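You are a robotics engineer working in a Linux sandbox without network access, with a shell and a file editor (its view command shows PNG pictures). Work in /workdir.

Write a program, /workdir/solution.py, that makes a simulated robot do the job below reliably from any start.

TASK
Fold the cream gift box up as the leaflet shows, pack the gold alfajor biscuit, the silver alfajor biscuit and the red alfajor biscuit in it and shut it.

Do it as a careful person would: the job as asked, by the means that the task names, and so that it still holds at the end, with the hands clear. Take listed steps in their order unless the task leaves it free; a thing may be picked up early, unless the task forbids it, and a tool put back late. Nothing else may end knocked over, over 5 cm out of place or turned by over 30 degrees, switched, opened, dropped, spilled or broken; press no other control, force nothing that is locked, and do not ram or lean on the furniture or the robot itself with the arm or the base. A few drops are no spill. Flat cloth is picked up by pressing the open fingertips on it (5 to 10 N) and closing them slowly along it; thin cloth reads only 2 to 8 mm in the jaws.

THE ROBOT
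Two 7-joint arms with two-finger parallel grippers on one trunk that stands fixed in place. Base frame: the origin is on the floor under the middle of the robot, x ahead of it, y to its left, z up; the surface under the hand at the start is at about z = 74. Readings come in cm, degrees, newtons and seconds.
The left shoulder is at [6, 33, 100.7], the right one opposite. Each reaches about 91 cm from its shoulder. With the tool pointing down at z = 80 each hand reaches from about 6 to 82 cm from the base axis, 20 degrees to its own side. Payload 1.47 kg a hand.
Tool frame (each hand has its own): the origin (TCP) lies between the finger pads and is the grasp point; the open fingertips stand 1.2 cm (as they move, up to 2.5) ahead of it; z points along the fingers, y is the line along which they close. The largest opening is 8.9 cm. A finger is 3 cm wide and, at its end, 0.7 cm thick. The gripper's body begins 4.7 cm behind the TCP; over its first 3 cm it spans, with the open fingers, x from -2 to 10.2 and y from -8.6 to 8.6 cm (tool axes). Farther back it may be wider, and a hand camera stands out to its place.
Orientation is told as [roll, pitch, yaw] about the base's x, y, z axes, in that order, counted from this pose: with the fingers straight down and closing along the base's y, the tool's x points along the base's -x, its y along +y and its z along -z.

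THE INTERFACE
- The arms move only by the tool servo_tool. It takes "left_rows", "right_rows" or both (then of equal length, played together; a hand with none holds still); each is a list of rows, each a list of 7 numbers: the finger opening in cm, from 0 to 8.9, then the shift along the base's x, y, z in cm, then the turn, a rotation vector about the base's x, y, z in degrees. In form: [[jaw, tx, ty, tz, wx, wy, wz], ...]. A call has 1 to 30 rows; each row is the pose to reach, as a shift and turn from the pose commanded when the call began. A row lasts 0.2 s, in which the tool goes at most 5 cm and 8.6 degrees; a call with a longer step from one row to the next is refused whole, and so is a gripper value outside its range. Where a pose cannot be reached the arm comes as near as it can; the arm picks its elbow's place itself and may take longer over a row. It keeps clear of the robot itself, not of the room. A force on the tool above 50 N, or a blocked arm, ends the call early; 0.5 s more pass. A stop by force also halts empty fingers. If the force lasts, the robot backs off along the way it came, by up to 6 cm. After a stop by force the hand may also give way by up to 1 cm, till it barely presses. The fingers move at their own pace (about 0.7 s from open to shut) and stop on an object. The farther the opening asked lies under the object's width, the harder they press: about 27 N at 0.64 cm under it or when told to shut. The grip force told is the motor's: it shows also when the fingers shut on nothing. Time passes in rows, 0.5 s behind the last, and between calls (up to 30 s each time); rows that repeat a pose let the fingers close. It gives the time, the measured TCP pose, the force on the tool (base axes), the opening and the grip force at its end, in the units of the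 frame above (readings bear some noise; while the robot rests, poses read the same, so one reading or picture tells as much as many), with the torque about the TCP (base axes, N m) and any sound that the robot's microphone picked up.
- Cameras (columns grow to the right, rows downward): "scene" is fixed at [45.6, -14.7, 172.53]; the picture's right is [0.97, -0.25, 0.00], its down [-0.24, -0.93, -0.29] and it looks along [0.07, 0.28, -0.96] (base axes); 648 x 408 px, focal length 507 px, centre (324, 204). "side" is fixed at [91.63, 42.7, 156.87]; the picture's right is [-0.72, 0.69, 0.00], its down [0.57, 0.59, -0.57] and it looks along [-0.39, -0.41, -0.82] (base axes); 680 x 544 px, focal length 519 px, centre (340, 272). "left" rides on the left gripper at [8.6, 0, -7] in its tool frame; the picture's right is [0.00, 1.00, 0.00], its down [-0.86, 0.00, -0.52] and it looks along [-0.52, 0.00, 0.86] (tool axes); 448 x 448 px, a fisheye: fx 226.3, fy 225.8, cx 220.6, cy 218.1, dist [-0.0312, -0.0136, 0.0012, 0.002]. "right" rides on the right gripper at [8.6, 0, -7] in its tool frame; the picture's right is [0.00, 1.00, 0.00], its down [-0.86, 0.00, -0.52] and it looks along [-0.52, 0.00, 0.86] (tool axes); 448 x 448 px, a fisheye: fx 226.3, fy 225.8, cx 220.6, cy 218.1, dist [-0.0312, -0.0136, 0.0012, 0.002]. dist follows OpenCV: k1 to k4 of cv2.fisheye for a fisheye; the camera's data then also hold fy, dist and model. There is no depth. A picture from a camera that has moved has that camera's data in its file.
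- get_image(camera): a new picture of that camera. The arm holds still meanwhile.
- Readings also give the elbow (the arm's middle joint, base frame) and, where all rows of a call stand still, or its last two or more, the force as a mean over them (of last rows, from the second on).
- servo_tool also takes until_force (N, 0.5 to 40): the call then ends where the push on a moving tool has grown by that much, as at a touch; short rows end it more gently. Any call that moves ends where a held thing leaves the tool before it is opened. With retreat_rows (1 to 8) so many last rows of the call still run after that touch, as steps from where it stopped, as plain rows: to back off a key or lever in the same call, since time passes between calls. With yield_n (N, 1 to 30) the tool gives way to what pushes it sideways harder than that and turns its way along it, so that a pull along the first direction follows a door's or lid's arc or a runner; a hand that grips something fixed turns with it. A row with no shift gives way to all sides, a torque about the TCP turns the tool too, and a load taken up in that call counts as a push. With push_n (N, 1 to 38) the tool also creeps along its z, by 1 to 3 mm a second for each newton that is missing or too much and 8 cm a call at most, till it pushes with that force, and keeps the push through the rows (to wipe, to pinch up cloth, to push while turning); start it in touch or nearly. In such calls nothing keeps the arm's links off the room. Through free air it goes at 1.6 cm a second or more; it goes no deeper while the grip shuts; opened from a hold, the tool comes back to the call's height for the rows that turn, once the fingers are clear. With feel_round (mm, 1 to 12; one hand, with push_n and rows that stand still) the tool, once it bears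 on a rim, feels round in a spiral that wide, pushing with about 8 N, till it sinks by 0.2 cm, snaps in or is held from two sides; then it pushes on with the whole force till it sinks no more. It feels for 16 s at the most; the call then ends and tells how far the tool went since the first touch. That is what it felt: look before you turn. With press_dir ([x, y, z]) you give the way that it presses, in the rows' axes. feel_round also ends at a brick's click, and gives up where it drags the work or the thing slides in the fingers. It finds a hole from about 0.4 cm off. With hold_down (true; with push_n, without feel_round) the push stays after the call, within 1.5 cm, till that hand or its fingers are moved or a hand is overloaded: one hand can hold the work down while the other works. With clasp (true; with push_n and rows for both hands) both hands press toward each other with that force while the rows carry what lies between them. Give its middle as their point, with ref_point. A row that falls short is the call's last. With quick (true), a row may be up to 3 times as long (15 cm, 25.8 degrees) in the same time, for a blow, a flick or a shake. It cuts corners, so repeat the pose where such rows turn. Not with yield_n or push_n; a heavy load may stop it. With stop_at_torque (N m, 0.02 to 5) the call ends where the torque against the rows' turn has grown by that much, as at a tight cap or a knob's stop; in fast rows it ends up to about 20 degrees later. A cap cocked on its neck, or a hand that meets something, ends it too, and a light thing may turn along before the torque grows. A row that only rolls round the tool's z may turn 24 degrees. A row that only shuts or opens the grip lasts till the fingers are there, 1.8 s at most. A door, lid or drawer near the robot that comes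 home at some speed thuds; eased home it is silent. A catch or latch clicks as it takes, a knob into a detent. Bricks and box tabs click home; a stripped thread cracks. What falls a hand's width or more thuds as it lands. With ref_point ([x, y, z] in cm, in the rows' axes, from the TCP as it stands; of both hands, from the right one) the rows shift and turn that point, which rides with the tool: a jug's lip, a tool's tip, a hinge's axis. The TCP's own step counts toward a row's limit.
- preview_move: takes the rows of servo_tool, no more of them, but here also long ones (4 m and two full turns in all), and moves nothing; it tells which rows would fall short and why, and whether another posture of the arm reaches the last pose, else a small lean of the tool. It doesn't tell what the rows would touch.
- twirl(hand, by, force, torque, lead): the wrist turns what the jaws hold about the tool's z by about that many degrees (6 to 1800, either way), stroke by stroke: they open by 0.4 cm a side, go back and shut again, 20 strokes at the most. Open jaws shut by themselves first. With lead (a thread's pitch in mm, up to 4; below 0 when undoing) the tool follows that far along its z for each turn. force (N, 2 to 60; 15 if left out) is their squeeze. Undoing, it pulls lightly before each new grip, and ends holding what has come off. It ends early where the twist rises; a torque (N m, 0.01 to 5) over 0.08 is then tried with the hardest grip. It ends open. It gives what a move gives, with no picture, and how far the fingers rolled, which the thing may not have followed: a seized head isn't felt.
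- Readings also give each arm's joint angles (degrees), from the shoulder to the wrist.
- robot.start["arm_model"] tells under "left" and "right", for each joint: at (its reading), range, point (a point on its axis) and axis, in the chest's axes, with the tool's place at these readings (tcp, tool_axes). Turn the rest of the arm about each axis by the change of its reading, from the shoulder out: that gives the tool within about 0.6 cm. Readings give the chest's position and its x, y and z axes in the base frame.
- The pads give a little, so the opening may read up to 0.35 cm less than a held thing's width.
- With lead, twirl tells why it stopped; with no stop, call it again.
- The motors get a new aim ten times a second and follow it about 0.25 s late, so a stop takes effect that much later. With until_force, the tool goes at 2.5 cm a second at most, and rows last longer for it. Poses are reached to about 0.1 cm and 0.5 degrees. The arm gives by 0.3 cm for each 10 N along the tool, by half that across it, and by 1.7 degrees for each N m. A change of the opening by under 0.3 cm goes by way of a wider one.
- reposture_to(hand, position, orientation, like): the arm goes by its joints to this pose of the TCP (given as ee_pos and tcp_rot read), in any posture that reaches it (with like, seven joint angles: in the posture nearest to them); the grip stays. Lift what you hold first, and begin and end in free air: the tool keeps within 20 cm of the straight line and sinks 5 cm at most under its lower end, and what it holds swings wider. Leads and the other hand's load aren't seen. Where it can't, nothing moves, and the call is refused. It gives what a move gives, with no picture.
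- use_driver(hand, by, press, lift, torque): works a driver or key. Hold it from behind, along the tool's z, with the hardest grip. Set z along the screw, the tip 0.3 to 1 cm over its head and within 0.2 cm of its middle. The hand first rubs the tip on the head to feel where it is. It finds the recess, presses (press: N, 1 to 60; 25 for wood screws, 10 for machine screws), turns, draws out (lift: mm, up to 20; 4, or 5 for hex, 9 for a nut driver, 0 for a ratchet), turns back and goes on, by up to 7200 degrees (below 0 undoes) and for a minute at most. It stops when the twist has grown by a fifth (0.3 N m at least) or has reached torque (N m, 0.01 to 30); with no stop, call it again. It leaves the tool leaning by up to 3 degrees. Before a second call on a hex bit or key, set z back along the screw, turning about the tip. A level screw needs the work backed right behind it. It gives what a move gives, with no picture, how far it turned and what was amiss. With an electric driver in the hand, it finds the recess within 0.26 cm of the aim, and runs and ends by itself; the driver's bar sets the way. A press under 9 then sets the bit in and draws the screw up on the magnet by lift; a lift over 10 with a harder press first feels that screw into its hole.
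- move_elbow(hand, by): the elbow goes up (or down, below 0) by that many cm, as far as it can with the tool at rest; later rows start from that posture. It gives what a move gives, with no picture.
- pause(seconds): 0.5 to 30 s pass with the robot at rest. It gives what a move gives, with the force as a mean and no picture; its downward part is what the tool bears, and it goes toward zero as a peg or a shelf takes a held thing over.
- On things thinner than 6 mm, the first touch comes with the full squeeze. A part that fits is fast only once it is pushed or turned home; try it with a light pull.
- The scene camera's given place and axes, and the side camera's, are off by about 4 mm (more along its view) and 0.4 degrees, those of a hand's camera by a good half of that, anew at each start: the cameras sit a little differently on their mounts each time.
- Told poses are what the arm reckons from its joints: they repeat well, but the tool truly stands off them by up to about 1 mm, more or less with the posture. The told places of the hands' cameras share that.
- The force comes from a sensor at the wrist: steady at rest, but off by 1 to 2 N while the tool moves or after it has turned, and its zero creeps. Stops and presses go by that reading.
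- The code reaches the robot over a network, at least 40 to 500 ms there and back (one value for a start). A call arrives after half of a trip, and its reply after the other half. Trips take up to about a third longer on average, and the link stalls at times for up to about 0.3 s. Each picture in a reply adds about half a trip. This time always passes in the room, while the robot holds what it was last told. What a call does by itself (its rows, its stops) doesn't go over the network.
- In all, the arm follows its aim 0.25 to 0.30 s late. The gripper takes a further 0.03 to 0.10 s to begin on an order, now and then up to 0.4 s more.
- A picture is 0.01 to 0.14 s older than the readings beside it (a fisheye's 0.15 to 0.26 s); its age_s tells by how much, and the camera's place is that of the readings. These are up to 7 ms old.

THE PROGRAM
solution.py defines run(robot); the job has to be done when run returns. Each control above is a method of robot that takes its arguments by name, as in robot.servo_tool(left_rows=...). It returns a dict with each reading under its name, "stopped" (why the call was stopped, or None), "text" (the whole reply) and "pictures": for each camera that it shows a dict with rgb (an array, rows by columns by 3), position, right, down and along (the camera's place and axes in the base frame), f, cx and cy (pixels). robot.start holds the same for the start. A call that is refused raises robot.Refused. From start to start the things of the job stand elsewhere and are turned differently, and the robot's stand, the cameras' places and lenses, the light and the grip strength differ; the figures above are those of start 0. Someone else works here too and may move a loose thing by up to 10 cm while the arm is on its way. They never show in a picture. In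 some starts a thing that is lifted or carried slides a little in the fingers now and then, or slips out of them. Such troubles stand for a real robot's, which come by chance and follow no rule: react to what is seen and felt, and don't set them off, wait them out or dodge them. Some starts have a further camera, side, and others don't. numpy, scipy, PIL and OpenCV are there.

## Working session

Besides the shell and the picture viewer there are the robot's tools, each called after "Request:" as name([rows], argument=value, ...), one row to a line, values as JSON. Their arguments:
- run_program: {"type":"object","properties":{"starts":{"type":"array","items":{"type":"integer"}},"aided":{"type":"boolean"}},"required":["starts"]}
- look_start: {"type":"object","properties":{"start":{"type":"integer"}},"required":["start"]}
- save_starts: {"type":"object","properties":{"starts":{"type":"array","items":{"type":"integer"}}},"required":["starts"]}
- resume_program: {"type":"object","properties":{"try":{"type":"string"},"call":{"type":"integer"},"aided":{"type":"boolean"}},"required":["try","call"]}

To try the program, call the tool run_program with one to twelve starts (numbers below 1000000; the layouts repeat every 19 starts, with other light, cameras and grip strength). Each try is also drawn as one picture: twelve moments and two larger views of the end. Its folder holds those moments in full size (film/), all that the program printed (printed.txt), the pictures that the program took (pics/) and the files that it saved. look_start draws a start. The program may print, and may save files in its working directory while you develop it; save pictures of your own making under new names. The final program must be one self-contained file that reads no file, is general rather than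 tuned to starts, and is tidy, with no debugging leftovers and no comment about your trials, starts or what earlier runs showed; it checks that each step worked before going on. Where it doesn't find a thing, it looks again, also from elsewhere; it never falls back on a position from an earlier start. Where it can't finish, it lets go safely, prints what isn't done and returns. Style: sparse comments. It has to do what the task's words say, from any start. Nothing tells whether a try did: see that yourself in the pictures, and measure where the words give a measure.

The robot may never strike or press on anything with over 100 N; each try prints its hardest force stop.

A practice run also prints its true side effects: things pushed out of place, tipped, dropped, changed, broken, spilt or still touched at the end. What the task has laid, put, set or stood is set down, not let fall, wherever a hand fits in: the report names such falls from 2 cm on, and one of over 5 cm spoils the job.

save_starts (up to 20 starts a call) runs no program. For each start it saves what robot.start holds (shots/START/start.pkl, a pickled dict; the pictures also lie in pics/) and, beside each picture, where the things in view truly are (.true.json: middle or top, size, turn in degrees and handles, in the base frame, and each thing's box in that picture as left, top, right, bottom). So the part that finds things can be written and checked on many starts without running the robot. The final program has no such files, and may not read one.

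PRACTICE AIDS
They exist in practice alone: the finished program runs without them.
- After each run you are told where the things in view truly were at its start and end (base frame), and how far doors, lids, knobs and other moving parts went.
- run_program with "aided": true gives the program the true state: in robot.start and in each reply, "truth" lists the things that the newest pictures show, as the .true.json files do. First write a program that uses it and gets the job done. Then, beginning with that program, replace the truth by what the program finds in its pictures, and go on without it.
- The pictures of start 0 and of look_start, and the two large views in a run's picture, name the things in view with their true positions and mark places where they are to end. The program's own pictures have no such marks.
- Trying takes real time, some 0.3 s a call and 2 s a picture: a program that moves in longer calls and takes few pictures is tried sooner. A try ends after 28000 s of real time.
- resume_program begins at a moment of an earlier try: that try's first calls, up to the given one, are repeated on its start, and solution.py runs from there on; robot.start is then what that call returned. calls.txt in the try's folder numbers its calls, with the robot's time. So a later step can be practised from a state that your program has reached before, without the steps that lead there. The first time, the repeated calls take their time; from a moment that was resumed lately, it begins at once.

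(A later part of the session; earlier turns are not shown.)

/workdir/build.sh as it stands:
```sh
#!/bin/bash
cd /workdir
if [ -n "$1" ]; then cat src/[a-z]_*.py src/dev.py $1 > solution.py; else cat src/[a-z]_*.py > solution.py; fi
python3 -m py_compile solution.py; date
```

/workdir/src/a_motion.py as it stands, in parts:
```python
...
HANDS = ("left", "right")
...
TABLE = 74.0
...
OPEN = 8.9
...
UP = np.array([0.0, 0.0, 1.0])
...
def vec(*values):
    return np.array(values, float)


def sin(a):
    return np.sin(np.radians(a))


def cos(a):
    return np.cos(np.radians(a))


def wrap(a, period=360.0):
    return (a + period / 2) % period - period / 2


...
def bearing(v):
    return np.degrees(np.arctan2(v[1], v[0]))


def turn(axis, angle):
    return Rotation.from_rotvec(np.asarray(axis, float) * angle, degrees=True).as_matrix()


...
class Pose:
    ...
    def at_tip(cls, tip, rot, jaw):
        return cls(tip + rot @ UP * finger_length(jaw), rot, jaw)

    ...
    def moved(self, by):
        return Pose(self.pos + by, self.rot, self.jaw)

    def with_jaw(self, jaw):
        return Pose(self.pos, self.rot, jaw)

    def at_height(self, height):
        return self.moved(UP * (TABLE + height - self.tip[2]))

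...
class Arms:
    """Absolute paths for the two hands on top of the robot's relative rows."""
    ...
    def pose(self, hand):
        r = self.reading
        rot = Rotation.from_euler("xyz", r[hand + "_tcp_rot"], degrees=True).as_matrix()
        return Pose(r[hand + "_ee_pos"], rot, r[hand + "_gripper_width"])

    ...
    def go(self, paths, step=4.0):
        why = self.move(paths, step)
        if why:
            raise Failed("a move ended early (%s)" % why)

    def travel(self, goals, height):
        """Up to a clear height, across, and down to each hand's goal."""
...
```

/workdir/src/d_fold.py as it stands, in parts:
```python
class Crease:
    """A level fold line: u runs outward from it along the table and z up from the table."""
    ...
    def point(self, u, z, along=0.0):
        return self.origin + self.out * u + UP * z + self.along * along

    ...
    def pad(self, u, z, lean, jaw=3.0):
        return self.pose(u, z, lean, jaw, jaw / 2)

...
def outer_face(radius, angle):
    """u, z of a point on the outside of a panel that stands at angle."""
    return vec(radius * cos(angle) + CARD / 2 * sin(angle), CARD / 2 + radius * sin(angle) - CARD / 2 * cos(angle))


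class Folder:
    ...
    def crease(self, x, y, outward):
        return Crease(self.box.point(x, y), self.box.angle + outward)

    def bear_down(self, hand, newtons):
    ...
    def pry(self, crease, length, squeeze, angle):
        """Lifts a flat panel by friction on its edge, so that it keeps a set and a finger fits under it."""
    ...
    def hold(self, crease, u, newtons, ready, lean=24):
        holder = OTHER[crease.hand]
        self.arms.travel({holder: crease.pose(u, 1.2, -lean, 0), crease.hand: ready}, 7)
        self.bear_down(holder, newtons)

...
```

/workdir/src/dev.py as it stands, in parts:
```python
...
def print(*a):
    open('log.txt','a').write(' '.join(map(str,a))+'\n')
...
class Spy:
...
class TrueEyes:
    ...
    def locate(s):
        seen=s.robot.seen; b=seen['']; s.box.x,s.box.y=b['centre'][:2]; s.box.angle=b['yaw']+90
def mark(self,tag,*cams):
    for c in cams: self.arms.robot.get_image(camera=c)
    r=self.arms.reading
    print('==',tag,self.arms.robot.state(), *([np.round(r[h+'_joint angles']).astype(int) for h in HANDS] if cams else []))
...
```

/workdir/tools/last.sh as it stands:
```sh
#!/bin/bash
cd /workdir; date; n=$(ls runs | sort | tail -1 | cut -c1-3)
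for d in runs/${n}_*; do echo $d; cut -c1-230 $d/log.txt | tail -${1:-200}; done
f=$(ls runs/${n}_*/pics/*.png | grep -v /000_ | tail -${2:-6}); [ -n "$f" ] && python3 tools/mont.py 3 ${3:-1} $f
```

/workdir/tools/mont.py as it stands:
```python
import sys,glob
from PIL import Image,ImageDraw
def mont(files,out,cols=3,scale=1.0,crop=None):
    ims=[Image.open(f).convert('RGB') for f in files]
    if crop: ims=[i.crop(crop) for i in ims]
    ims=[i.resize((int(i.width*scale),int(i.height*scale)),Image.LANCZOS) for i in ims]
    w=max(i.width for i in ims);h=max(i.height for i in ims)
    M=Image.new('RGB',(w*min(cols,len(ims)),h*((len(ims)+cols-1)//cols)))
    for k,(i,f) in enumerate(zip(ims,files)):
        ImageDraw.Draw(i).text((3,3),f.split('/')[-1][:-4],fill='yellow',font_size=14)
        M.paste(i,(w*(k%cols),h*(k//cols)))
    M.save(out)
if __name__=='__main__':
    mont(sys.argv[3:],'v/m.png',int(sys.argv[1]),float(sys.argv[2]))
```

View /workdir/v/m.png

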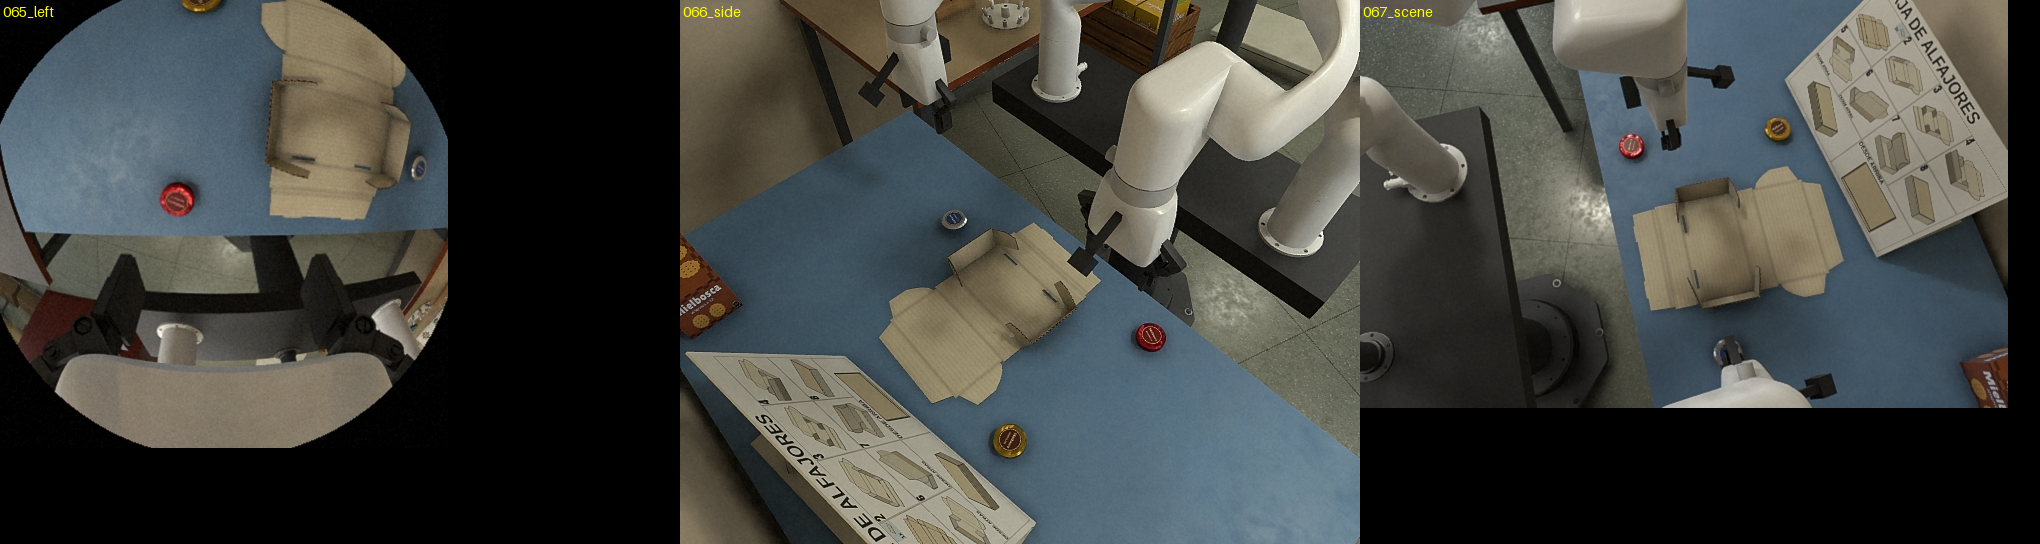

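```bash
cd /workdir && python3 - <<'E'
import json
for e in json.load(open('shots/0/pics/000_scene.true.json'))[:30] if isinstance(json.load(open('shots/0/pics/000_scene.true.json')),list) else json.load(open('shots/0/pics/000_scene.true.json')).items(): print(str(e)[:330])
E
cat > exp/lib1.py <<'E'
def biscuits(robot):
    return [vec(*e['centre']) for n,e in robot.seen.items() if n.startswith('alf')]
def park(arms,hand,src,dst):
    rot=turn(UP,180)
    g=Pose.at_tip(vec(src[0],src[1],TABLE+.35),rot,5.3); d=Pose.at_tip(vec(dst[0],dst[1],TABLE+.4),rot,5.3)
    arms.travel({hand:g.with_jaw(OPEN)},7)
    arms.go({hand:g.with_jaw(4.9)})
    print('grip',arms.reading[hand+'_grasp_force'],arms.reading[hand+'_gripper_width'])
    arms.travel({hand:d.with_jaw(4.9)},2)
    arms.go({hand:[d.with_jaw(7),d.with_jaw(7),d.with_jaw(7).at_height(7)]})
def shift(self,spots,pivot,goal,by):
    arms,box=self.arms,self.box
    pts=sorted((box.point(*s) for s in spots),key=lambda p:-(turn(UP,by/2)@p)[1])
    c=box.point(*pivot); out=bearing(pts[0]-pts[1])
    arms.travel({h:Crease(p,out+180*i).pose(0,1.2,15,0) for i,(h,p) in enumerate(zip(HANDS,pts))},7)
    for h in HANDS: self.bear_down(h,6)
    st=dict(arms.aim)
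    arms.go({h:[Pose(c+(goal-c)*t+turn(UP,by*t)@(p.pos-c),turn(UP,by*t)@p.rot,0) for t in np.linspace(0,1,20)] for h,p in st.items()},1.5)
    arms.go({h:[arms.aim[h].at_height(1),arms.aim[h].at_height(7)] for h in HANDS},2)
Folder.shift=shift
E
cat exp/lib1.py > exp/e7.py; cat >> exp/e7.py <<'E'
def run(robot):
    robot=Spy(robot); arms=Arms(robot); eyes=TrueEyes(robot); f=Folder(arms,eyes); box=eyes.box
    park(arms,'right',(53.8,-16.1),(55,-32))
    f.shift([(0,3),(12,-7)],(4.3,0),vec(58,0,TABLE),90-wrap(box.angle)) if 0 else f.shift([(0,-3),(12,7)],(4.3,0),vec(58,0,TABLE),90-wrap(box.angle))
    eyes.locate(); f.mark('turned','scene')
    c=f.crease(-5.65,0,180); h=c.hand; L=9.15
    f.hold(c,-7,20,c.pad(L+1,1,7),32)
    print(f.pry(c,L,8,25))
    f.mark('pried')
    arms.go({h:[c.pad(L+1,.9,20),c.pad(L+.8,.15,20)]},.8)
    path=[c.pad(L-.3,.15,20)]
    for a in np.arange(10,101,10):
        bite=np.interp(a,[40,90],[.5,.9])
        u,z=outer_face(L,a)-bite*vec(sin(20),cos(20))-vec(.25,0) if a<70 else outer_face(L-bite,a)
        path.append(c.pad(u,z,20))
    arms.go({h:path[:5]},1); arms.go({h:path[5:8]},1); arms.go({h:path[8:10]},1); f.mark('90'); arms.go({h:path[10:]},1)
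    f.mark('up','right','side')
E
./build.sh exp/e7.py
```

```text
('time_s', 0.0)
('things', [{'name': 'cream gift box', 'centre': [57.4, 5.3, 74.1], 'size': [20.3, 11.3, 0.3], 'yaw': -94.0, 'tilt': 0, 'foot_top_z': [74.0, 74.3], 'box': [318, 186, 394, 296]}, {'name': 'alfajor biscuit', 'centre': [76.2, 24.5, 74.9], 'size': [5.3, 5.3, 1.8], 'yaw': 19.0, 'tilt': 0, 'foot_top_z': [74.0, 75.8], 'box': [405, 117,
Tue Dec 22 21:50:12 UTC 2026
```

Request:
resume_program(try="009_start0", call=46, aided=true)

```text
start 0: the program ran to its end; ended at 182 s after 27 calls; force stops 0; side effects: gift is still touched; gift inner is still touched; picture: runs/010_start0/film.png
truly, at the start (base frame, cm): cream gift box middle [57.4, 5.3, 74.1], turned -94.0 degrees; alfajor biscuit middle [76.2, 24.5, 74.9], turned 19.0 degrees; cream gift box inside top [57.5, 5.3, 74.3], turned -94.0 degrees; alfajor biscuit middle [53.8, -16.1, 74.9], turned -102.0 degrees; alfajor biscuit middle [45.9, 28.4, 74.9], turned 66.0 degrees; cream gift box right front ear middle [48.4, -6.3, 74.1], turned to -0.0 degrees (shut 90.0, open 0.0); cream gift box left front ear middle [50.3, 18.2, 74.1], turned to -0.0 degrees (shut 90.0, open 0.0); cream gift box right side middle [56.4, -7.0, 74.1], turned to 0.0 degrees (shut 90.0, open 0.0); cream gift box left side middle [58.3, 17.6, 74.1], turned to 0.0 degrees (shut 90.0, open 0.0); cream gift box wall top middle [47.1, 6.1, 74.1], turned to -0.0 degrees (shut 90.0, open 0.0); cream gift box inner wall middle [44.7, 6.3, 74.1], turned to -0.0 degrees (shut 90.0, open 0.0); cream gift box front wall middle [49.6, 5.9, 74.1], turned to -0.0 degrees (shut 90.0, open 0.0); cream gift box right back ear middle [64.1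, -7.5, 74.1], turned to 0.0 degrees (shut 90.0, open 0.0); cream gift box left back ear middle [66.1, 17.0, 74.1], turned to 0.0 degrees (shut 90.0, open 0.0); cream gift box back wall middle [65.2, 4.7, 74.1], turned to -0.0 degrees (shut 90.0, open 0.0); cream gift box right lid wing middle [71.8, -7.1, 74.1], turned to 0.0 degrees (shut 90.0, open 0.0)
truly, at the end (base frame, cm): cream gift box middle [55.5, -3.7, 74.1], turned -32.0 degrees; alfajor biscuit middle [76.2, 24.5, 74.9], turned 19.0 degrees; cream gift box inside top [55.6, -3.6, 74.3], turned -32.0 degrees; alfajor biscuit middle [55.0, -32.0, 74.9], turned -102.0 degrees; alfajor biscuit middle [45.9, 28.4, 74.9], turned 66.0 degrees; cream gift box inner wall middle [53.0, -7.8, 81.1], turned to 6.1 degrees (shut 90.0, open 0.0); cream gift box back wall middle [59.7, 2.9, 74.1], turned to 0.1 degrees (shut 90.0, open 0.0); cream gift box wall top middle [52.6, -8.3, 78.8], turned to 9.2 degrees (shut 90.0, open 0.0); cream gift box front wall middle [52.5, -8.5, 76.3], turned to 91.8 degrees (shut 90.0, open 0.0); cream gift box right back ear middle [66.1, -3.4, 77.0], turned to 75.1 degrees (shut 90.0, open 0.0); cream gift box left back ear middle [50.9, 5.9, 77.2], turned to 82.3 degrees (shut 90.0, open 0.0); cream gift box right side middle [64.8, -9.6, 76.1], turned to 66.9 degrees (shut 90.0, open 0.0); cream gift box left side middle [46.0, 2.3, 76.0], turned to 61.0 degrees (shut 90.0, open 0.0); cream gift box right front ear middle [60.0, -12.6, 77.2], turned to 94.8 degrees (shut 90.0, open 0.0); cream gift box left front ear middle [45.3, -3.3, 77.3], turned to 95.5 degrees (shut 90.0, open 0.0); cream gift box lid middle [63.6, 9.0, 74.2], turned to -0.0 degrees (shut 90.0, open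 0.0)
truly, parts that move: cream gift box right front ear turns from 90 (shut) to 0 (open) degrees: -0 at the start, -2.2 to 146.3 on the way, 94.8 at the end; cream gift box left front ear turns from 90 (shut) to 0 (open) degrees: -0 at the start, -3.5 to 155.2 on the way, 95.5 at the end; cream gift box right side turns from 90 (shut) to 0 (open) degrees: 0 at the start, 0 to 135.6 on the way, 66.9 at the end; cream gift box left side turns from 90 (shut) to 0 (open) degrees: 0 at the start, 0 to 136.7 on the way, 61 at the end; cream gift box wall top turns from 90 (shut) to 0 (open) degrees: -0 at the start, -0 to 16 on the way, 9.2 at the end; cream gift box inner wall turns from 90 (shut) to 0 (open) degrees: -0 at the start, -0 to 13.8 on the way, 6.1 at the end; cream gift box front wall turns from 90 (shut) to 0 (open) degrees: -0 at the start, -0 to 91.8 on the way, 91.8 at the end; cream gift box right back ear turns from 90 (shut) to 0 (open) degrees: 0 at the start, -2.2 to 145.4 on the way, 75.1 at the end
```

```bash
cd /workdir && tools/last.sh 60 3 1
```

```text
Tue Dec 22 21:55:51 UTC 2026
runs/010_start0
1 125s __init__ Fl(1 1 0) Fr(-2 -0 -1) box[57.1, 4.0, 74.2] -3/0 LBE=82 LFE=81 LS=63 RBE=75 RFE=76 RS=70
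2 128s park Fl(1 1 0) R(53.8 -16.1 1.35 w8.9) Fr(-1 -0 -0)
3 131s park Fl(1 1 0) R(53.8 -16.1 0.33 w5.1) Fr(-1 0 -0)
grip 4.2 5.13
4 133s park Fl(1 1 0) R(55.0 -31.9 0.39 w5.1) Fr(-1 0 -0)
5 135s park Fl(1 1 0) R(55.0 -32.0 7.02 w7.0) Fr(-1 0 -0)
6 139s shift L(69.4 10.3 1.20 w0.0) Fl(1 0 1) R(57.1 1.1 1.32 w0.0) Fr(-1 -0 -0)
7 141s bear_down L(69.4 10.4 0.35 w0.0) Fl(2 1 3) Fr(-2 0 -1) LS=63
8 142s press L(69.4 10.4 0.31 w0.0) Fl(-2 2 8) Fr(-2 0 -1)
9 144s press L(69.4 10.4 0.32 w0.0) Fl(-1 2 7) Fr(-2 0 -1)
10 146s bear_down Fl(-0 2 7) R(56.9 1.1 0.33 w0.0) Fr(-3 -0 5) box[57.1, 4.0, 74.1] -3/0
11 151s shift L(51.3 7.9 0.28 w0.0) Fl(4 4 8) R(61.1 -4.6 0.32 w0.0) Fr(-3 -2 7) box[55.6, -3.4, 74.1] 56/0 LBE=107 LFE=80 LS=61 RFE=75
12 153s shift L(50.9 7.6 7.07 w0.0) R(61.1 -4.4 6.99 w0.0) Fr(-1 0 -0) box[55.4, -3.7, 74.1] 58/0 LBE=82
== turned  box[55.4, -3.7, 74.1] 58/0 LBE=82 LFE=80 LS=61 RBE=75 RFE=75 RS=70 [ 79  19 -51 129  41  31  38] [ 30  42 -12  80  24  66 -30]
14 157s hold L(56.1 -2.5 1.21 w0.0) R(47.8 -15.8 1.16 w3.0) Fr(-1 0 -0)
15 160s bear_down L(56.2 -2.5 0.32 w0.0) Fl(-4 4 24) Fr(-1 0 -0) box[55.4, -3.8, 74.1] 58/0
16 161s press L(56.2 -2.5 0.33 w0.0) Fl(-2 2 20) Fr(-1 -0 -1)
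17 163s pry Fl(-2 2 19) R(47.8 -15.8 0.19 w3.0) Fr(-3 -0 3)
18 165s pry Fl(-2 2 19) R(48.5 -14.9 0.18 w3.2) Fr(-7 -7 8)
19 167s pry Fl(-2 2 19) R(48.9 -14.2 3.58 w3.1) Fr(-4 -6 -0) box[55.5, -3.8, 74.1] 58/0 FW=13 IW=9 WT=10
20 169s pry Fl(-2 2 19) R(47.8 -15.8 3.89 w3.0) Fr(-2 0 -0)
True
== pried  box[55.5, -3.8, 74.1] 58/0 LBE=82 LFE=80 LS=61 RBE=75 RFE=75 RS=70
21 172s run Fl(-2 2 19) R(47.8 -15.6 0.67 w3.0) Fr(-2 0 -1)
22 174s run Fl(-1 2 19) R(49.5 -13.2 5.93 w3.1) Fr(-5 -5 1) box[55.5, -3.7, 74.1] 58/0 FW=25 IW=11 WT=12
23 177s run Fl(-1 2 19) R(51.6 -9.9 8.82 w3.1) Fr(-6 -3 6) FW=53 IW=14 WT=16
24 179s run Fl(-1 2 19) R(53.1 -7.4 8.89 w3.0) Fr(-2 -2 -0) FW=82 IW=7 LFE=85 RFE=86 RS=67 WT=10
== 90  box[55.5, -3.7, 74.1] 58/0 FW=82 IW=7 LBE=82 LFE=85 LS=61 RBE=75 RFE=86 RS=67 WT=10
25 180s run Fl(-1 2 19) R(53.8 -6.2 8.86 w3.0) Fr(-2 -2 -0) FW=92 IW=6 LFE=96 RFE=95 WT=9
== up  box[55.5, -3.7, 74.1] 58/0 FW=92 IW=6 LBE=82 LFE=96 LS=61 RBE=75 RFE=95 RS=67 WT=9 [ 41  49 -23  85  56  67 -39] [ 47  15 -20 125  33  27  33]
```

View /workdir/v/m.png

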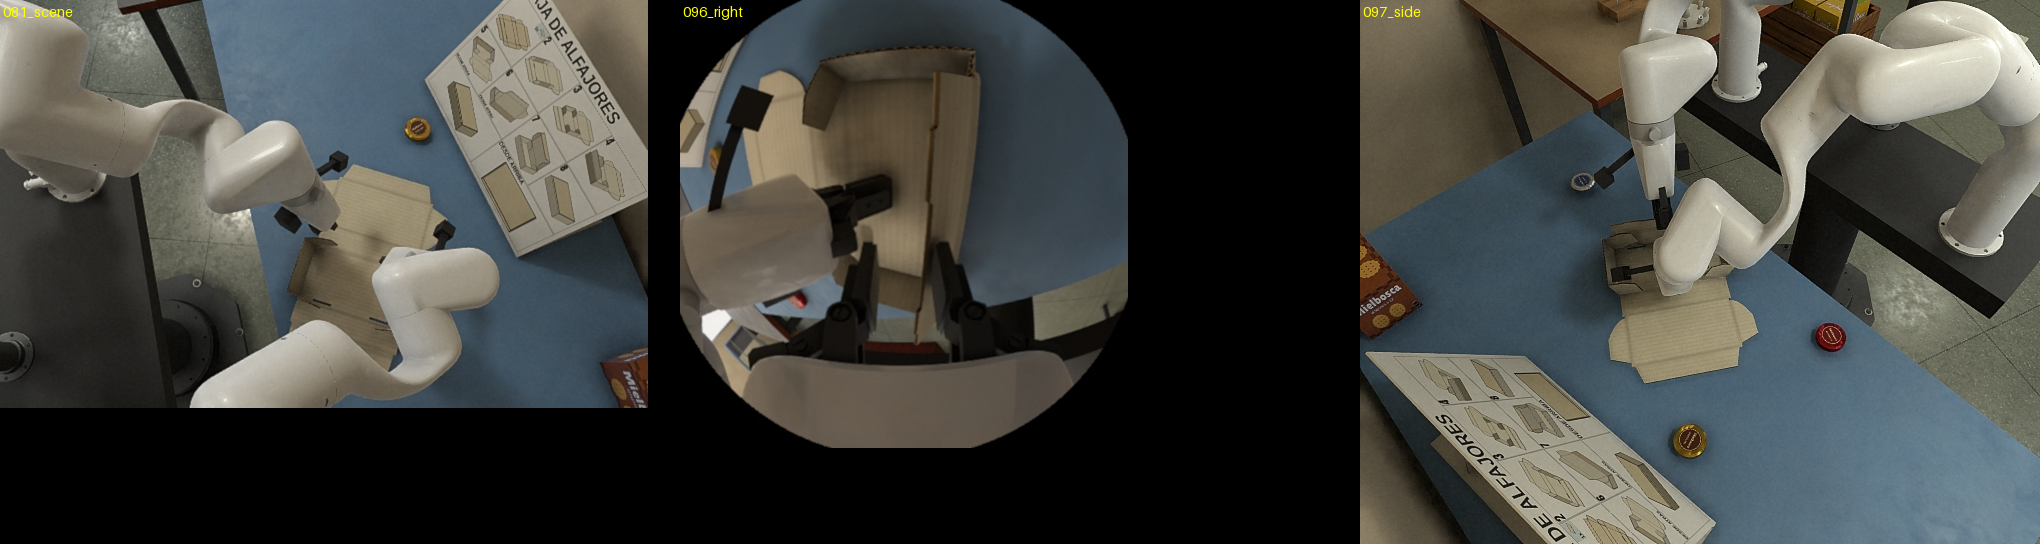

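```bash
cd /workdir
cat >> exp/lib1.py <<'E'
def inner_face(r,fw,k):
    d=lambda a:vec(cos(a),sin(a))
    return vec(0,.15)+4.3*d(fw)+.69*d(fw+k/2)+r*d(fw+k)+.15*d(fw+k-90)
E
cat exp/lib1.py > exp/e8.py; cat >> exp/e8.py <<'E'
def run(robot):
    robot=Spy(robot); arms=Arms(robot); eyes=TrueEyes(robot); f=Folder(arms,eyes); box=eyes.box
    c=f.crease(-5.65,0,180); h=c.hand
    for k in range(30,151,15):
        arms.go({h:[c.pad(*inner_face(3.0,97,kk),20) for kk in (k-7,k)]},.5)
        if k in(60,105,150): f.mark(k,'right')
    arms.go({h:[c.pad(*inner_face(3.0,95,kk),20) for kk in (120,90,60)]},.7)
    arms.go({h:arms.aim[h].moved(UP*4+c.out*2)},.7)
    f.mark('up','right','left')
E
./build.sh exp/e8.py; tail -4 runs/010_start0/calls.txt
```

```text
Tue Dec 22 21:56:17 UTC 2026
70 178.6 s servo_tool
71 180.0 s servo_tool
72 180.5 s get_image
73 181.3 s get_image
```

Request:
resume_program(try="010_start0", call=71, aided=true)

```text
start 0: the program ran to its end; ended at 206 s after 17 calls; force stops 0; side effects: gift is still touched; picture: runs/011_start0/film.png
truly, at the start (base frame, cm): cream gift box middle [57.4, 5.3, 74.1], turned -94.0 degrees; alfajor biscuit middle [76.2, 24.5, 74.9], turned 19.0 degrees; cream gift box inside top [57.5, 5.3, 74.3], turned -94.0 degrees; alfajor biscuit middle [53.8, -16.1, 74.9], turned -102.0 degrees; alfajor biscuit middle [45.9, 28.4, 74.9], turned 66.0 degrees; cream gift box right front ear middle [48.4, -6.3, 74.1], turned to -0.0 degrees (shut 90.0, open 0.0); cream gift box left front ear middle [50.3, 18.2, 74.1], turned to -0.0 degrees (shut 90.0, open 0.0); cream gift box right side middle [56.4, -7.0, 74.1], turned to 0.0 degrees (shut 90.0, open 0.0); cream gift box left side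 middle [58.3, 17.6, 74.1], turned to 0.0 degrees (shut 90.0, open 0.0); cream gift box wall top middle [47.1, 6.1, 74.1], turned to -0.0 degrees (shut 90.0, open 0.0); cream gift box inner wall middle [44.7, 6.3, 74.1], turned to -0.0 degrees (shut 90.0, open 0.0); cream gift box front wall middle [49.6, 5.9, 74.1], turned to -0.0 degrees (shut 90.0, open 0.0); cream gift box right back ear middle [64.1, -7.5, 74.1], turned to 0.0 degrees (shut 90.0, open 0.0); cream gift box left back ear middle [66.1, 17.0, 74.1], turned to 0.0 degrees (shut 90.0, open 0.0); cream gift box back wall middle [65.2, 4.7, 74.1], turned to -0.0 degrees (shut 90.0, open 0.0); cream gift box right lid wing middle [71.8, -7.1, 74.1], turned to 0.0 degrees (shut 90.0, open 0.0)
truly, at the end (base frame, cm): cream gift box middle [55.6, -3.6, 74.1], turned -32.0 degrees; alfajor biscuit middle [76.2, 24.5, 74.9], turned 19.0 degrees; cream gift box inside top [55.7, -3.5, 74.3], turned -32.0 degrees; alfajor biscuit middle [55.0, -32.0, 74.9], turned -102.0 degrees; alfajor biscuit middle [45.9, 28.4, 74.9], turned 66.0 degrees; cream gift box back wall middle [59.8, 3.0, 74.1], turned to 0.1 degrees (shut 90.0, open 0.0); cream gift box inner wall middle [52.2, -9.1, 81.0], turned to 1.5 degrees (shut 90.0, open 0.0); cream gift box front wall middle [52.3, -9.0, 76.2], turned to 71.7 degrees (shut 90.0, open 0.0); cream gift box wall top middle [51.9, -9.5, 78.6], turned to 27.7 degrees (shut 90.0, open 0.0); cream gift box left back ear middle [50.7, 6.2, 77.3], turned to 82.2 degrees (shut 90.0, open 0.0); cream gift box right back ear middle [66.8, -3.6, 77.2], turned to 75.0 degrees (shut 90.0, open 0.0); cream gift box left side middle [46.0, 2.5, 75.9], turned to 55.5 degrees (shut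 90.0, open 0.0); cream gift box right side middle [65.3, -9.7, 75.9], turned to 55.3 degrees (shut 90.0, open 0.0); cream gift box left front ear middle [45.2, -3.1, 77.5], turned to 92.9 degrees (shut 90.0, open 0.0); cream gift box right front ear middle [60.6, -12.9, 77.5], turned to 93.2 degrees (shut 90.0, open 0.0); cream gift box lid middle [63.7, 9.2, 74.2], turned to -0.1 degrees (shut 90.0, open 0.0)
truly, parts that move: cream gift box right front ear turns from 90 (shut) to 0 (open) degrees: -0 at the start, -0 to 157.2 on the way, 93.2 at the end; cream gift box left front ear turns from 90 (shut) to 0 (open) degrees: -0 at the start, -0 to 156.9 on the way, 92.9 at the end; cream gift box right side turns from 90 (shut) to 0 (open) degrees: 0 at the start, 0 to 69.5 on the way, 55.3 at the end; cream gift box left side turns from 90 (shut) to 0 (open) degrees: 0 at the start, 0 to 62.6 on the way, 55.5 at the end; cream gift box wall top turns from 90 (shut) to 0 (open) degrees: -0 at the start, -0 to 56.4 on the way, 27.7 at the end; cream gift box inner wall turns from 90 (shut) to 0 (open) degrees: -0 at the start, -0 to 13.8 on the way, 1.5 at the end; cream gift box front wall turns from 90 (shut) to 0 (open) degrees: -0 at the start, -0 to 122.9 on the way, 71.7 at the end; cream gift box right back ear turns from 90 (shut) to 0 (open) degrees: 0 at the start, 0 to 75.4 on the way, 75 at the end
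```

```bash
cd /workdir && tools/last.sh 60 6 1
```

```text
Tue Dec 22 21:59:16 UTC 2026
runs/011_start0
1 182s __init__ Fl(-1 2 19) Fr(-2 -2 -0) box[55.5, -3.7, 74.1] 58/0 FW=92 IW=6 LBE=82 LFE=96 LS=61 RBE=75 RS=67 WT=9
2 183s run Fl(-1 2 19) R(54.6 -5.1 8.26 w3.0) Fr(-3 -1 3) FW=99 IW=9 LFE=110 RS=66 WT=13
3 185s run Fl(1 2 18) R(55.0 -4.6 7.98 w3.1) Fr(-7 -3 8) FW=102 IW=11 LFE=120 LS=60 RS=64 WT=16
4 186s run Fl(1 2 18) R(55.3 -4.1 7.56 w3.1) Fr(-5 -3 10) FW=108 LFE=137 LS=59 RS=62 WT=17
== 60  box[55.5, -3.7, 74.1] 58/0 FW=108 IW=11 LBE=82 LFE=138 LS=59 RBE=75 RFE=142 RS=61 WT=17 [ 40  50 -23  85  56  67 -39] [ 46  20 -17 121  37  26  31]
6 189s run Fl(-0 2 19) R(55.5 -3.8 6.54 w3.2) Fr(-3 -3 6) FW=112 IW=13 LFE=148 LS=58 RFE=150 RS=59 WT=23
7 190s run Fl(2 2 18) R(55.5 -3.9 5.90 w3.2) Fr(-8 -6 10) FW=114 IW=12 LFE=152 LS=55 RFE=153 RS=56 WT=24
8 192s run Fl(4 2 16) R(55.5 -3.9 5.42 w3.3) Fr(-11 -8 16) box[55.6, -3.7, 74.1] 58/0 FW=116 IW=11 LFE=154 LS=53 RFE=155 RS=53 WT=25
== 105  box[55.6, -3.7, 74.1] 58/0 FW=117 IW=11 LBE=82 LFE=154 LS=52 RBE=75 RFE=154 RS=52 WT=25 [ 40  50 -23  84  56  68 -40] [ 43  22 -14 121  41  23  27]
10 194s run Fl(1 3 18) R(55.4 -4.2 4.07 w3.0) Fr(-4 -4 7) FW=120 IW=12 LFE=156 LS=49 RFE=157 RS=49 WT=39
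11 196s run Fl(0 3 19) R(55.3 -4.4 3.54 w3.1) Fr(-1 -0 8) FW=122 LFE=157 LS=47 RS=47 WT=47
12 197s run Fl(0 3 19) R(55.1 -4.8 3.07 w3.0) Fr(2 2 7) IW=11 LFE=156 LS=44 RFE=156 RS=44 WT=56
== 150  box[55.6, -3.7, 74.1] 58/0 FW=123 IW=10 LBE=82 LFE=156 LS=44 RBE=75 RFE=157 RS=44 WT=56 [ 41  49 -23  85  56  67 -39] [ 44  25 -14 122  46  21  22]
14 202s run Fl(2 4 18) R(54.9 -4.5 6.69 w3.0) Fr(-4 -3 -2) box[55.6, -3.6, 74.1] 58/0 FW=105 IW=2 LFE=124 LS=51 RFE=124 RS=51 WT=32
15 204s run Fl(1 4 18) R(54.0 -6.0 10.90 w3.0) Fr(-2 0 -1) FW=72 LFE=93 LS=56 RFE=93 RS=55 WT=28
== up  box[55.6, -3.6, 74.1] 58/0 FW=72 LBE=82 LFE=93 LS=56 RBE=75 RFE=93 RS=55 WT=28 [ 41  49 -23  85  56  67 -39] [ 49  13 -22 125  31  29  35]
```

View /workdir/v/m.png

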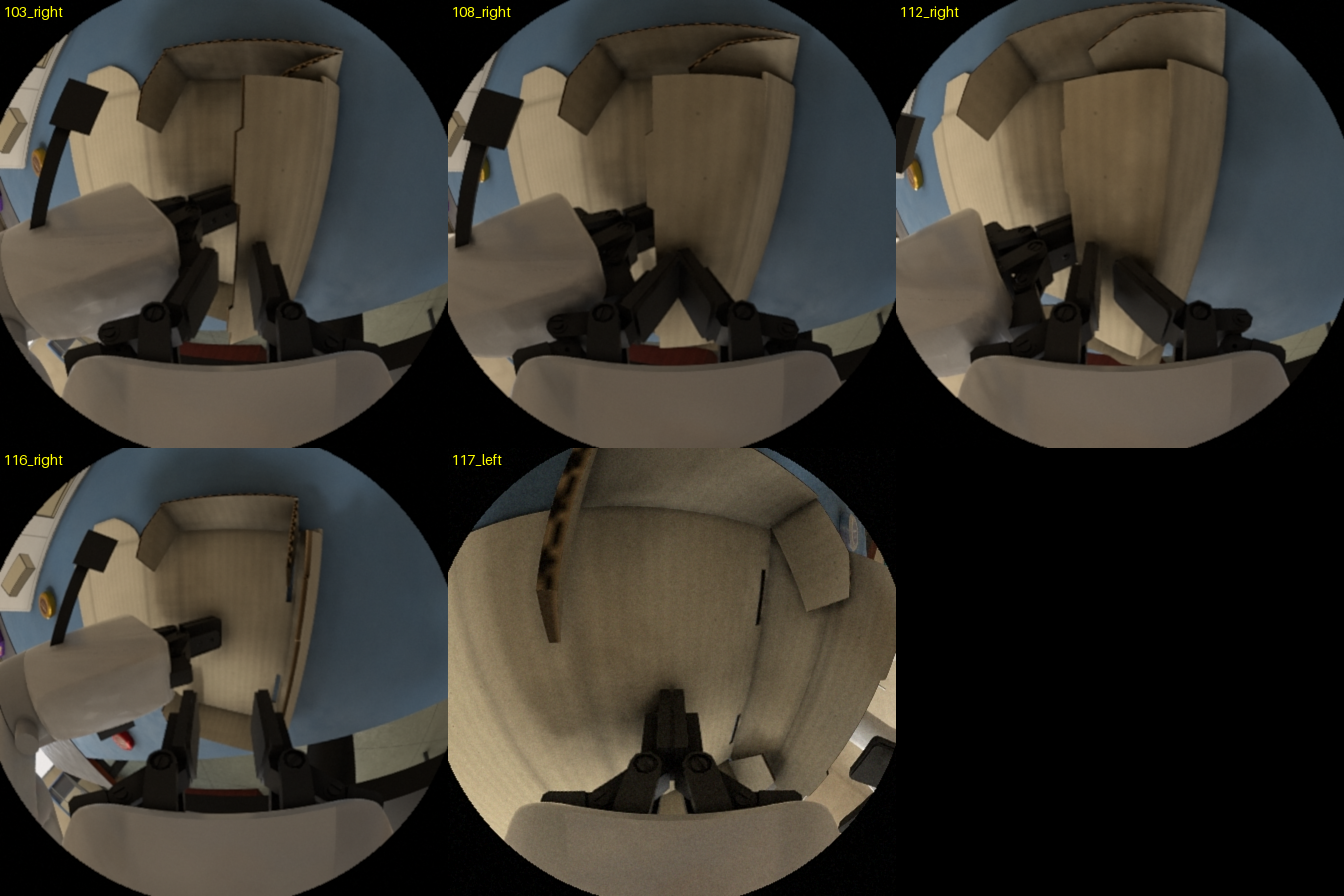

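```bash
cd /workdir
cat exp/lib1.py > exp/e9.py; cat >> exp/e9.py <<'E'
def run(robot):
    robot=Spy(robot); arms=Arms(robot); eyes=TrueEyes(robot); f=Folder(arms,eyes); box=eyes.box
    c=f.crease(0,10.15,90); h=c.hand; L=4.35
    P=lambda a,b=.9,l=28:c.pad(*outer_face(L-b,a),l)
    def rel(a,tag):
        arms.go({h:[P(x,.6,25) for x in np.linspace(a,60,6)]},1.5); robot.pause(seconds=1); f.mark(tag)
    for s in (2,4,8): 
        r=robot.pause(seconds=s); print(r['left_wrist_force'])
    rel(140,'after 15s')
    robot.pause(seconds=15); f.mark('15s later')
    arms.go({h:[P(x) for x in np.linspace(70,143,8)]},.7)
    for a in (150,158,166,174):
        arms.go({h:P(a,.9,34)},.7)
    f.mark('hard','left')
    rel(160,'after hard')
E
./build.sh exp/e9.py
```

```text
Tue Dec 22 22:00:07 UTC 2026
```

Request:
resume_program(try="009_start0", call=19, aided=true)

```text
start 0: the program ran to its end; ended at 103 s after 15 calls; force stops 0; side effects: gift is still touched; gift left side is still touched; picture: runs/012_start0/film.png
truly, at the start (base frame, cm): cream gift box middle [57.4, 5.3, 74.1], turned -94.0 degrees; alfajor biscuit middle [76.2, 24.5, 74.9], turned 19.0 degrees; cream gift box inside top [57.5, 5.3, 74.3], turned -94.0 degrees; alfajor biscuit middle [53.8, -16.1, 74.9], turned -102.0 degrees; alfajor biscuit middle [45.9, 28.4, 74.9], turned 66.0 degrees; cream gift box right front ear middle [48.4, -6.3, 74.1], turned to -0.0 degrees (shut 90.0, open 0.0); cream gift box left front ear middle [50.3, 18.2, 74.1], turned to -0.0 degrees (shut 90.0, open 0.0); cream gift box right side middle [56.4, -7.0, 74.1], turned to 0.0 degrees (shut 90.0, open 0.0); cream gift box left side middle [58.3, 17.6, 74.1], turned to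 0.0 degrees (shut 90.0, open 0.0); cream gift box wall top middle [47.1, 6.1, 74.1], turned to -0.0 degrees (shut 90.0, open 0.0); cream gift box inner wall middle [44.7, 6.3, 74.1], turned to -0.0 degrees (shut 90.0, open 0.0); cream gift box front wall middle [49.6, 5.9, 74.1], turned to -0.0 degrees (shut 90.0, open 0.0); cream gift box right back ear middle [64.1, -7.5, 74.1], turned to 0.0 degrees (shut 90.0, open 0.0); cream gift box left back ear middle [66.1, 17.0, 74.1], turned to 0.0 degrees (shut 90.0, open 0.0); cream gift box back wall middle [65.2, 4.7, 74.1], turned to -0.0 degrees (shut 90.0, open 0.0); cream gift box right lid wing middle [71.8, -7.1, 74.1], turned to 0.0 degrees (shut 90.0, open 0.0)
truly, at the end (base frame, cm): cream gift box middle [57.5, 4.0, 74.1], turned -92.0 degrees; alfajor biscuit middle [76.2, 24.5, 74.9], turned 19.0 degrees; cream gift box inside top [57.7, 4.0, 74.3], turned -92.0 degrees; alfajor biscuit middle [53.8, -16.1, 74.9], turned -102.0 degrees; alfajor biscuit middle [45.9, 28.4, 74.9], turned 66.0 degrees; cream gift box left side middle [58.0, 15.7, 75.6], turned to 43.1 degrees (shut 90.0, open 0.0); cream gift box back wall middle [65.3, 3.6, 74.1], turned to 0.1 degrees (shut 90.0, open 0.0); cream gift box front wall middle [49.7, 4.3, 74.2], turned to 0.0 degrees (shut 90.0, open 0.0); cream gift box left front ear middle [50.0, 16.1, 75.5], turned to -4.0 degrees (shut 90.0, open 0.0); cream gift box left back ear middle [65.8, 15.4, 75.5], turned to -4.3 degrees (shut 90.0, open 0.0); cream gift box wall top middle [47.2, 4.4, 74.2], turned to -0.0 degrees (shut 90.0, open 0.0); cream gift box right side middle [57.0, -8.3, 74.2], turned to 0.1 degrees (shut 90.0, open 0.0); cream gift box inner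 wall middle [44.8, 4.5, 74.2], turned to -0.0 degrees (shut 90.0, open 0.0); cream gift box right back ear middle [64.7, -8.7, 74.2], turned to 0.2 degrees (shut 90.0, open 0.0); cream gift box right front ear middle [49.0, -8.0, 74.2], turned to 0.0 degrees (shut 90.0, open 0.0); cream gift box lid middle [72.6, 3.3, 74.2], turned to -0.1 degrees (shut 90.0, open 0.0)
truly, parts that move: cream gift box right front ear turns from 90 (shut) to 0 (open) degrees: -0 at the start, -0 to -0 on the way, 0 at the end; cream gift box left front ear turns from 90 (shut) to 0 (open) degrees: -0 at the start, -35.6 to -0 on the way, -4 at the end; cream gift box right side turns from 90 (shut) to 0 (open) degrees: 0 at the start, 0 to 0.1 on the way, 0.1 at the end; cream gift box left side turns from 90 (shut) to 0 (open) degrees: 0 at the start, 0 to 148 on the way, 43.1 at the end; cream gift box wall top turns from 90 (shut) to 0 (open) degrees: -0 at the start, -0 to -0 on the way, -0 at the end; cream gift box inner wall turns from 90 (shut) to 0 (open) degrees: -0 at the start, -0 to -0 on the way, -0 at the end; cream gift box front wall turns from 90 (shut) to 0 (open) degrees: -0 at the start, -0 to -0 on the way, 0 at the end; cream gift box right back ear turns from 90 (shut) to 0 (open) degrees: 0 at the start, 0 to 0.2 on the way, 0.2 at the end
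```

```bash
cd /workdir && tools/last.sh 60 1 1
```

```text
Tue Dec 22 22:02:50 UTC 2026
runs/012_start0
1 51s __init__ Fl(-0 4 5) Fr(-6 -2 22) box[57.3, 4.1, 74.1] -2/0 LBE=-7 LFE=-7 LS=138
2 54s run Fl(0 4 5) Fr(-6 -2 22) LBE=-8 LFE=-8
[0.2, 4.2, 4.9]
3 59s run Fl(0 4 5) Fr(-6 -2 21)
[0.4, 4.0, 4.8]
4 68s run Fl(0 4 5) Fr(-6 -2 21)
[0.4, 3.9, 4.9]
5 71s rel L(57.6 14.8 3.71 w3.0) Fr(-6 -2 21) LS=82
6 73s rel Fr(-6 -2 21)
== after 15s  box[57.3, 4.1, 74.1] -2/0 LS=82
7 89s run Fr(-5 -2 21) box[57.4, 4.1, 74.1] -2/0
== 15s later  box[57.4, 4.1, 74.1] -2/0 LS=82
8 91s run L(57.5 10.5 3.09 w3.0) Fl(-2 7 7) Fr(-4 -1 20) LBE=-6 LFE=-6 LS=138
9 93s run L(57.5 10.5 3.00 w3.0) Fl(-4 9 9) Fr(-5 -2 21) LBE=-16 LFE=-16 LS=142
10 94s run L(57.6 10.6 2.56 w3.1) Fl(-4 12 9) Fr(-4 -2 20) LBE=-24 LFE=-24 LS=145
11 95s run L(57.7 10.5 2.10 w3.2) Fl(-3 14 9) Fr(-4 -3 20) box[57.5, 4.0, 74.1] -2/0 LBE=-30 LFE=-30 LS=147
12 97s run L(57.7 10.0 1.52 w3.2) Fl(2 8 4) Fr(-4 -3 21) box[57.5, 3.9, 74.1] -2/0 LBE=-36 LFE=-36 LS=148
== hard  box[57.5, 3.9, 74.1] -2/0 LBE=-34 LFE=-34 LS=147 [ 30  34 -19 110  63  50 -35] [ 51  42 -25  99  61  42 -10]
14 100s rel L(57.6 14.7 3.78 w3.0) Fl(0 -0 1) Fr(-3 -3 20) box[57.5, 4.0, 74.1] -2/0 LBE=-6 LFE=-5 LS=49
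15 102s rel Fl(1 0 1) Fr(-3 -3 20) LBE=-4 LFE=-4 LS=43
== after hard  box[57.5, 4.0, 74.1] -2/0 LBE=-4 LFE=-4 LS=43
```

```bash
cd /workdir && cat exp/lib1.py > exp/e9.py; cat >> exp/e9.py <<'E'
def run(robot):
    robot=Spy(robot); arms=Arms(robot); eyes=TrueEyes(robot); f=Folder(arms,eyes); box=eyes.box
    c=f.crease(0,10.15,90); h=c.hand; L=4.35
    P=lambda a,b=.9,l=28:c.pad(*outer_face(L-b,a),l)
    def rel(tag):
        arms.go({h:[P(x,.7,25) for x in np.linspace(140,65,6)]},1.5); print(tag,robot.seen['left side']['now'])
    def push(): arms.go({h:[P(x) for x in np.linspace(70,143,8)]},1.2)
    rel('first')
    for s in (0,0,0,5,10,30,60):
        push()
        while s>0: r=robot.pause(seconds=min(s,30)); s-=30
        rel('')
    for a in (85,95,105,115,125,135,143,135,125,115,105,95):
        arms.go({h:[P(a)]*3},1); print(robot.seen['left side']['now'],arms.reading['left_wrist_force'])
E
./build.sh exp/e9.py
```

```text
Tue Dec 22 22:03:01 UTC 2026
```

Request:
resume_program(try="009_start0", call=19, aided=true)

```text
start 0: the program ran to its end; ended at 219 s after 33 calls; force stops 0; side effects: gift is still touched; gift left side is still touched; picture: runs/013_start0/film.png
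truly, at the start (base frame, cm): cream gift box middle [57.4, 5.3, 74.1], turned -94.0 degrees; alfajor biscuit middle [76.2, 24.5, 74.9], turned 19.0 degrees; cream gift box inside top [57.5, 5.3, 74.3], turned -94.0 degrees; alfajor biscuit middle [53.8, -16.1, 74.9], turned -102.0 degrees; alfajor biscuit middle [45.9, 28.4, 74.9], turned 66.0 degrees; cream gift box right front ear middle [48.4, -6.3, 74.1], turned to -0.0 degrees (shut 90.0, open 0.0); cream gift box left front ear middle [50.3, 18.2, 74.1], turned to -0.0 degrees (shut 90.0, open 0.0); cream gift box right side middle [56.4, -7.0, 74.1], turned to 0.0 degrees (shut 90.0, open 0.0); cream gift box left side middle [58.3, 17.6, 74.1], turned to 0.0 degrees (shut 90.0, open 0.0); cream gift box wall top middle [47.1, 6.1, 74.1], turned to -0.0 degrees (shut 90.0, open 0.0); cream gift box inner wall middle [44.7, 6.3, 74.1], turned to -0.0 degrees (shut 90.0, open 0.0); cream gift box front wall middle [49.6, 5.9, 74.1], turned to -0.0 degrees (shut 90.0, open 0.0); cream gift box right back ear middle [64.1, -7.5, 74.1], turned to 0.0 degrees (shut 90.0, open 0.0); cream gift box left back ear middle [66.1, 17.0, 74.1], turned to 0.0 degrees (shut 90.0, open 0.0); cream gift box back wall middle [65.2, 4.7, 74.1], turned to -0.0 degrees (shut 90.0, open 0.0); cream gift box right lid wing middle [71.8, -7.1, 74.1], turned to 0.0 degrees (shut 90.0, open 0.0)
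truly, at the end (base frame, cm): cream gift box middle [57.5, 4.0, 74.1], turned -93.0 degrees; alfajor biscuit middle [76.2, 24.5, 74.9], turned 19.0 degrees; cream gift box inside top [57.7, 4.0, 74.3], turned -93.0 degrees; alfajor biscuit middle [53.8, -16.1, 74.9], turned -102.0 degrees; alfajor biscuit middle [45.9, 28.4, 74.9], turned 66.0 degrees; cream gift box left side middle [58.0, 14.0, 76.3], turned to 94.6 degrees (shut 90.0, open 0.0); cream gift box back wall middle [65.4, 3.6, 74.1], turned to 0.1 degrees (shut 90.0, open 0.0); cream gift box front wall middle [49.7, 4.4, 74.2], turned to 0.0 degrees (shut 90.0, open 0.0); cream gift box left front ear middle [50.0, 14.4, 76.3], turned to -1.2 degrees (shut 90.0, open 0.0); cream gift box left back ear middle [65.8, 13.6, 76.3], turned to -1.2 degrees (shut 90.0, open 0.0); cream gift box wall top middle [47.2, 4.5, 74.2], turned to -0.0 degrees (shut 90.0, open 0.0); cream gift box right side middle [57.0, -8.3, 74.2], turned to 0.1 degrees (shut 90.0, open 0.0); cream gift box inner wall middle [44.8, 4.6, 74.2], turned to -0.0 degrees (shut 90.0, open 0.0); cream gift box right back ear middle [64.7, -8.7, 74.2], turned to 0.2 degrees (shut 90.0, open 0.0); cream gift box right front ear middle [48.9, -7.9, 74.2], turned to 0.0 degrees (shut 90.0, open 0.0); cream gift box lid middle [72.6, 3.3, 74.2], turned to -0.1 degrees (shut 90.0, open 0.0)
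truly, parts that move: cream gift box right front ear turns from 90 (shut) to 0 (open) degrees: -0 at the start, -0 to -0 on the way, 0 at the end; cream gift box left front ear turns from 90 (shut) to 0 (open) degrees: -0 at the start, -11.1 to -0 on the way, -1.2 at the end; cream gift box right side turns from 90 (shut) to 0 (open) degrees: 0 at the start, 0 to 0.1 on the way, 0.1 at the end; cream gift box left side turns from 90 (shut) to 0 (open) degrees: 0 at the start, 0 to 139.6 on the way, 94.6 at the end; cream gift box wall top turns from 90 (shut) to 0 (open) degrees: -0 at the start, -0 to -0 on the way, -0 at the end; cream gift box inner wall turns from 90 (shut) to 0 (open) degrees: -0 at the start, -0 to -0 on the way, -0 at the end; cream gift box front wall turns from 90 (shut) to 0 (open) degrees: -0 at the start, -0 to -0 on the way, 0 at the end; cream gift box right back ear turns from 90 (shut) to 0 (open) degrees: 0 at the start, 0 to 0.2 on the way, 0.2 at the end
```

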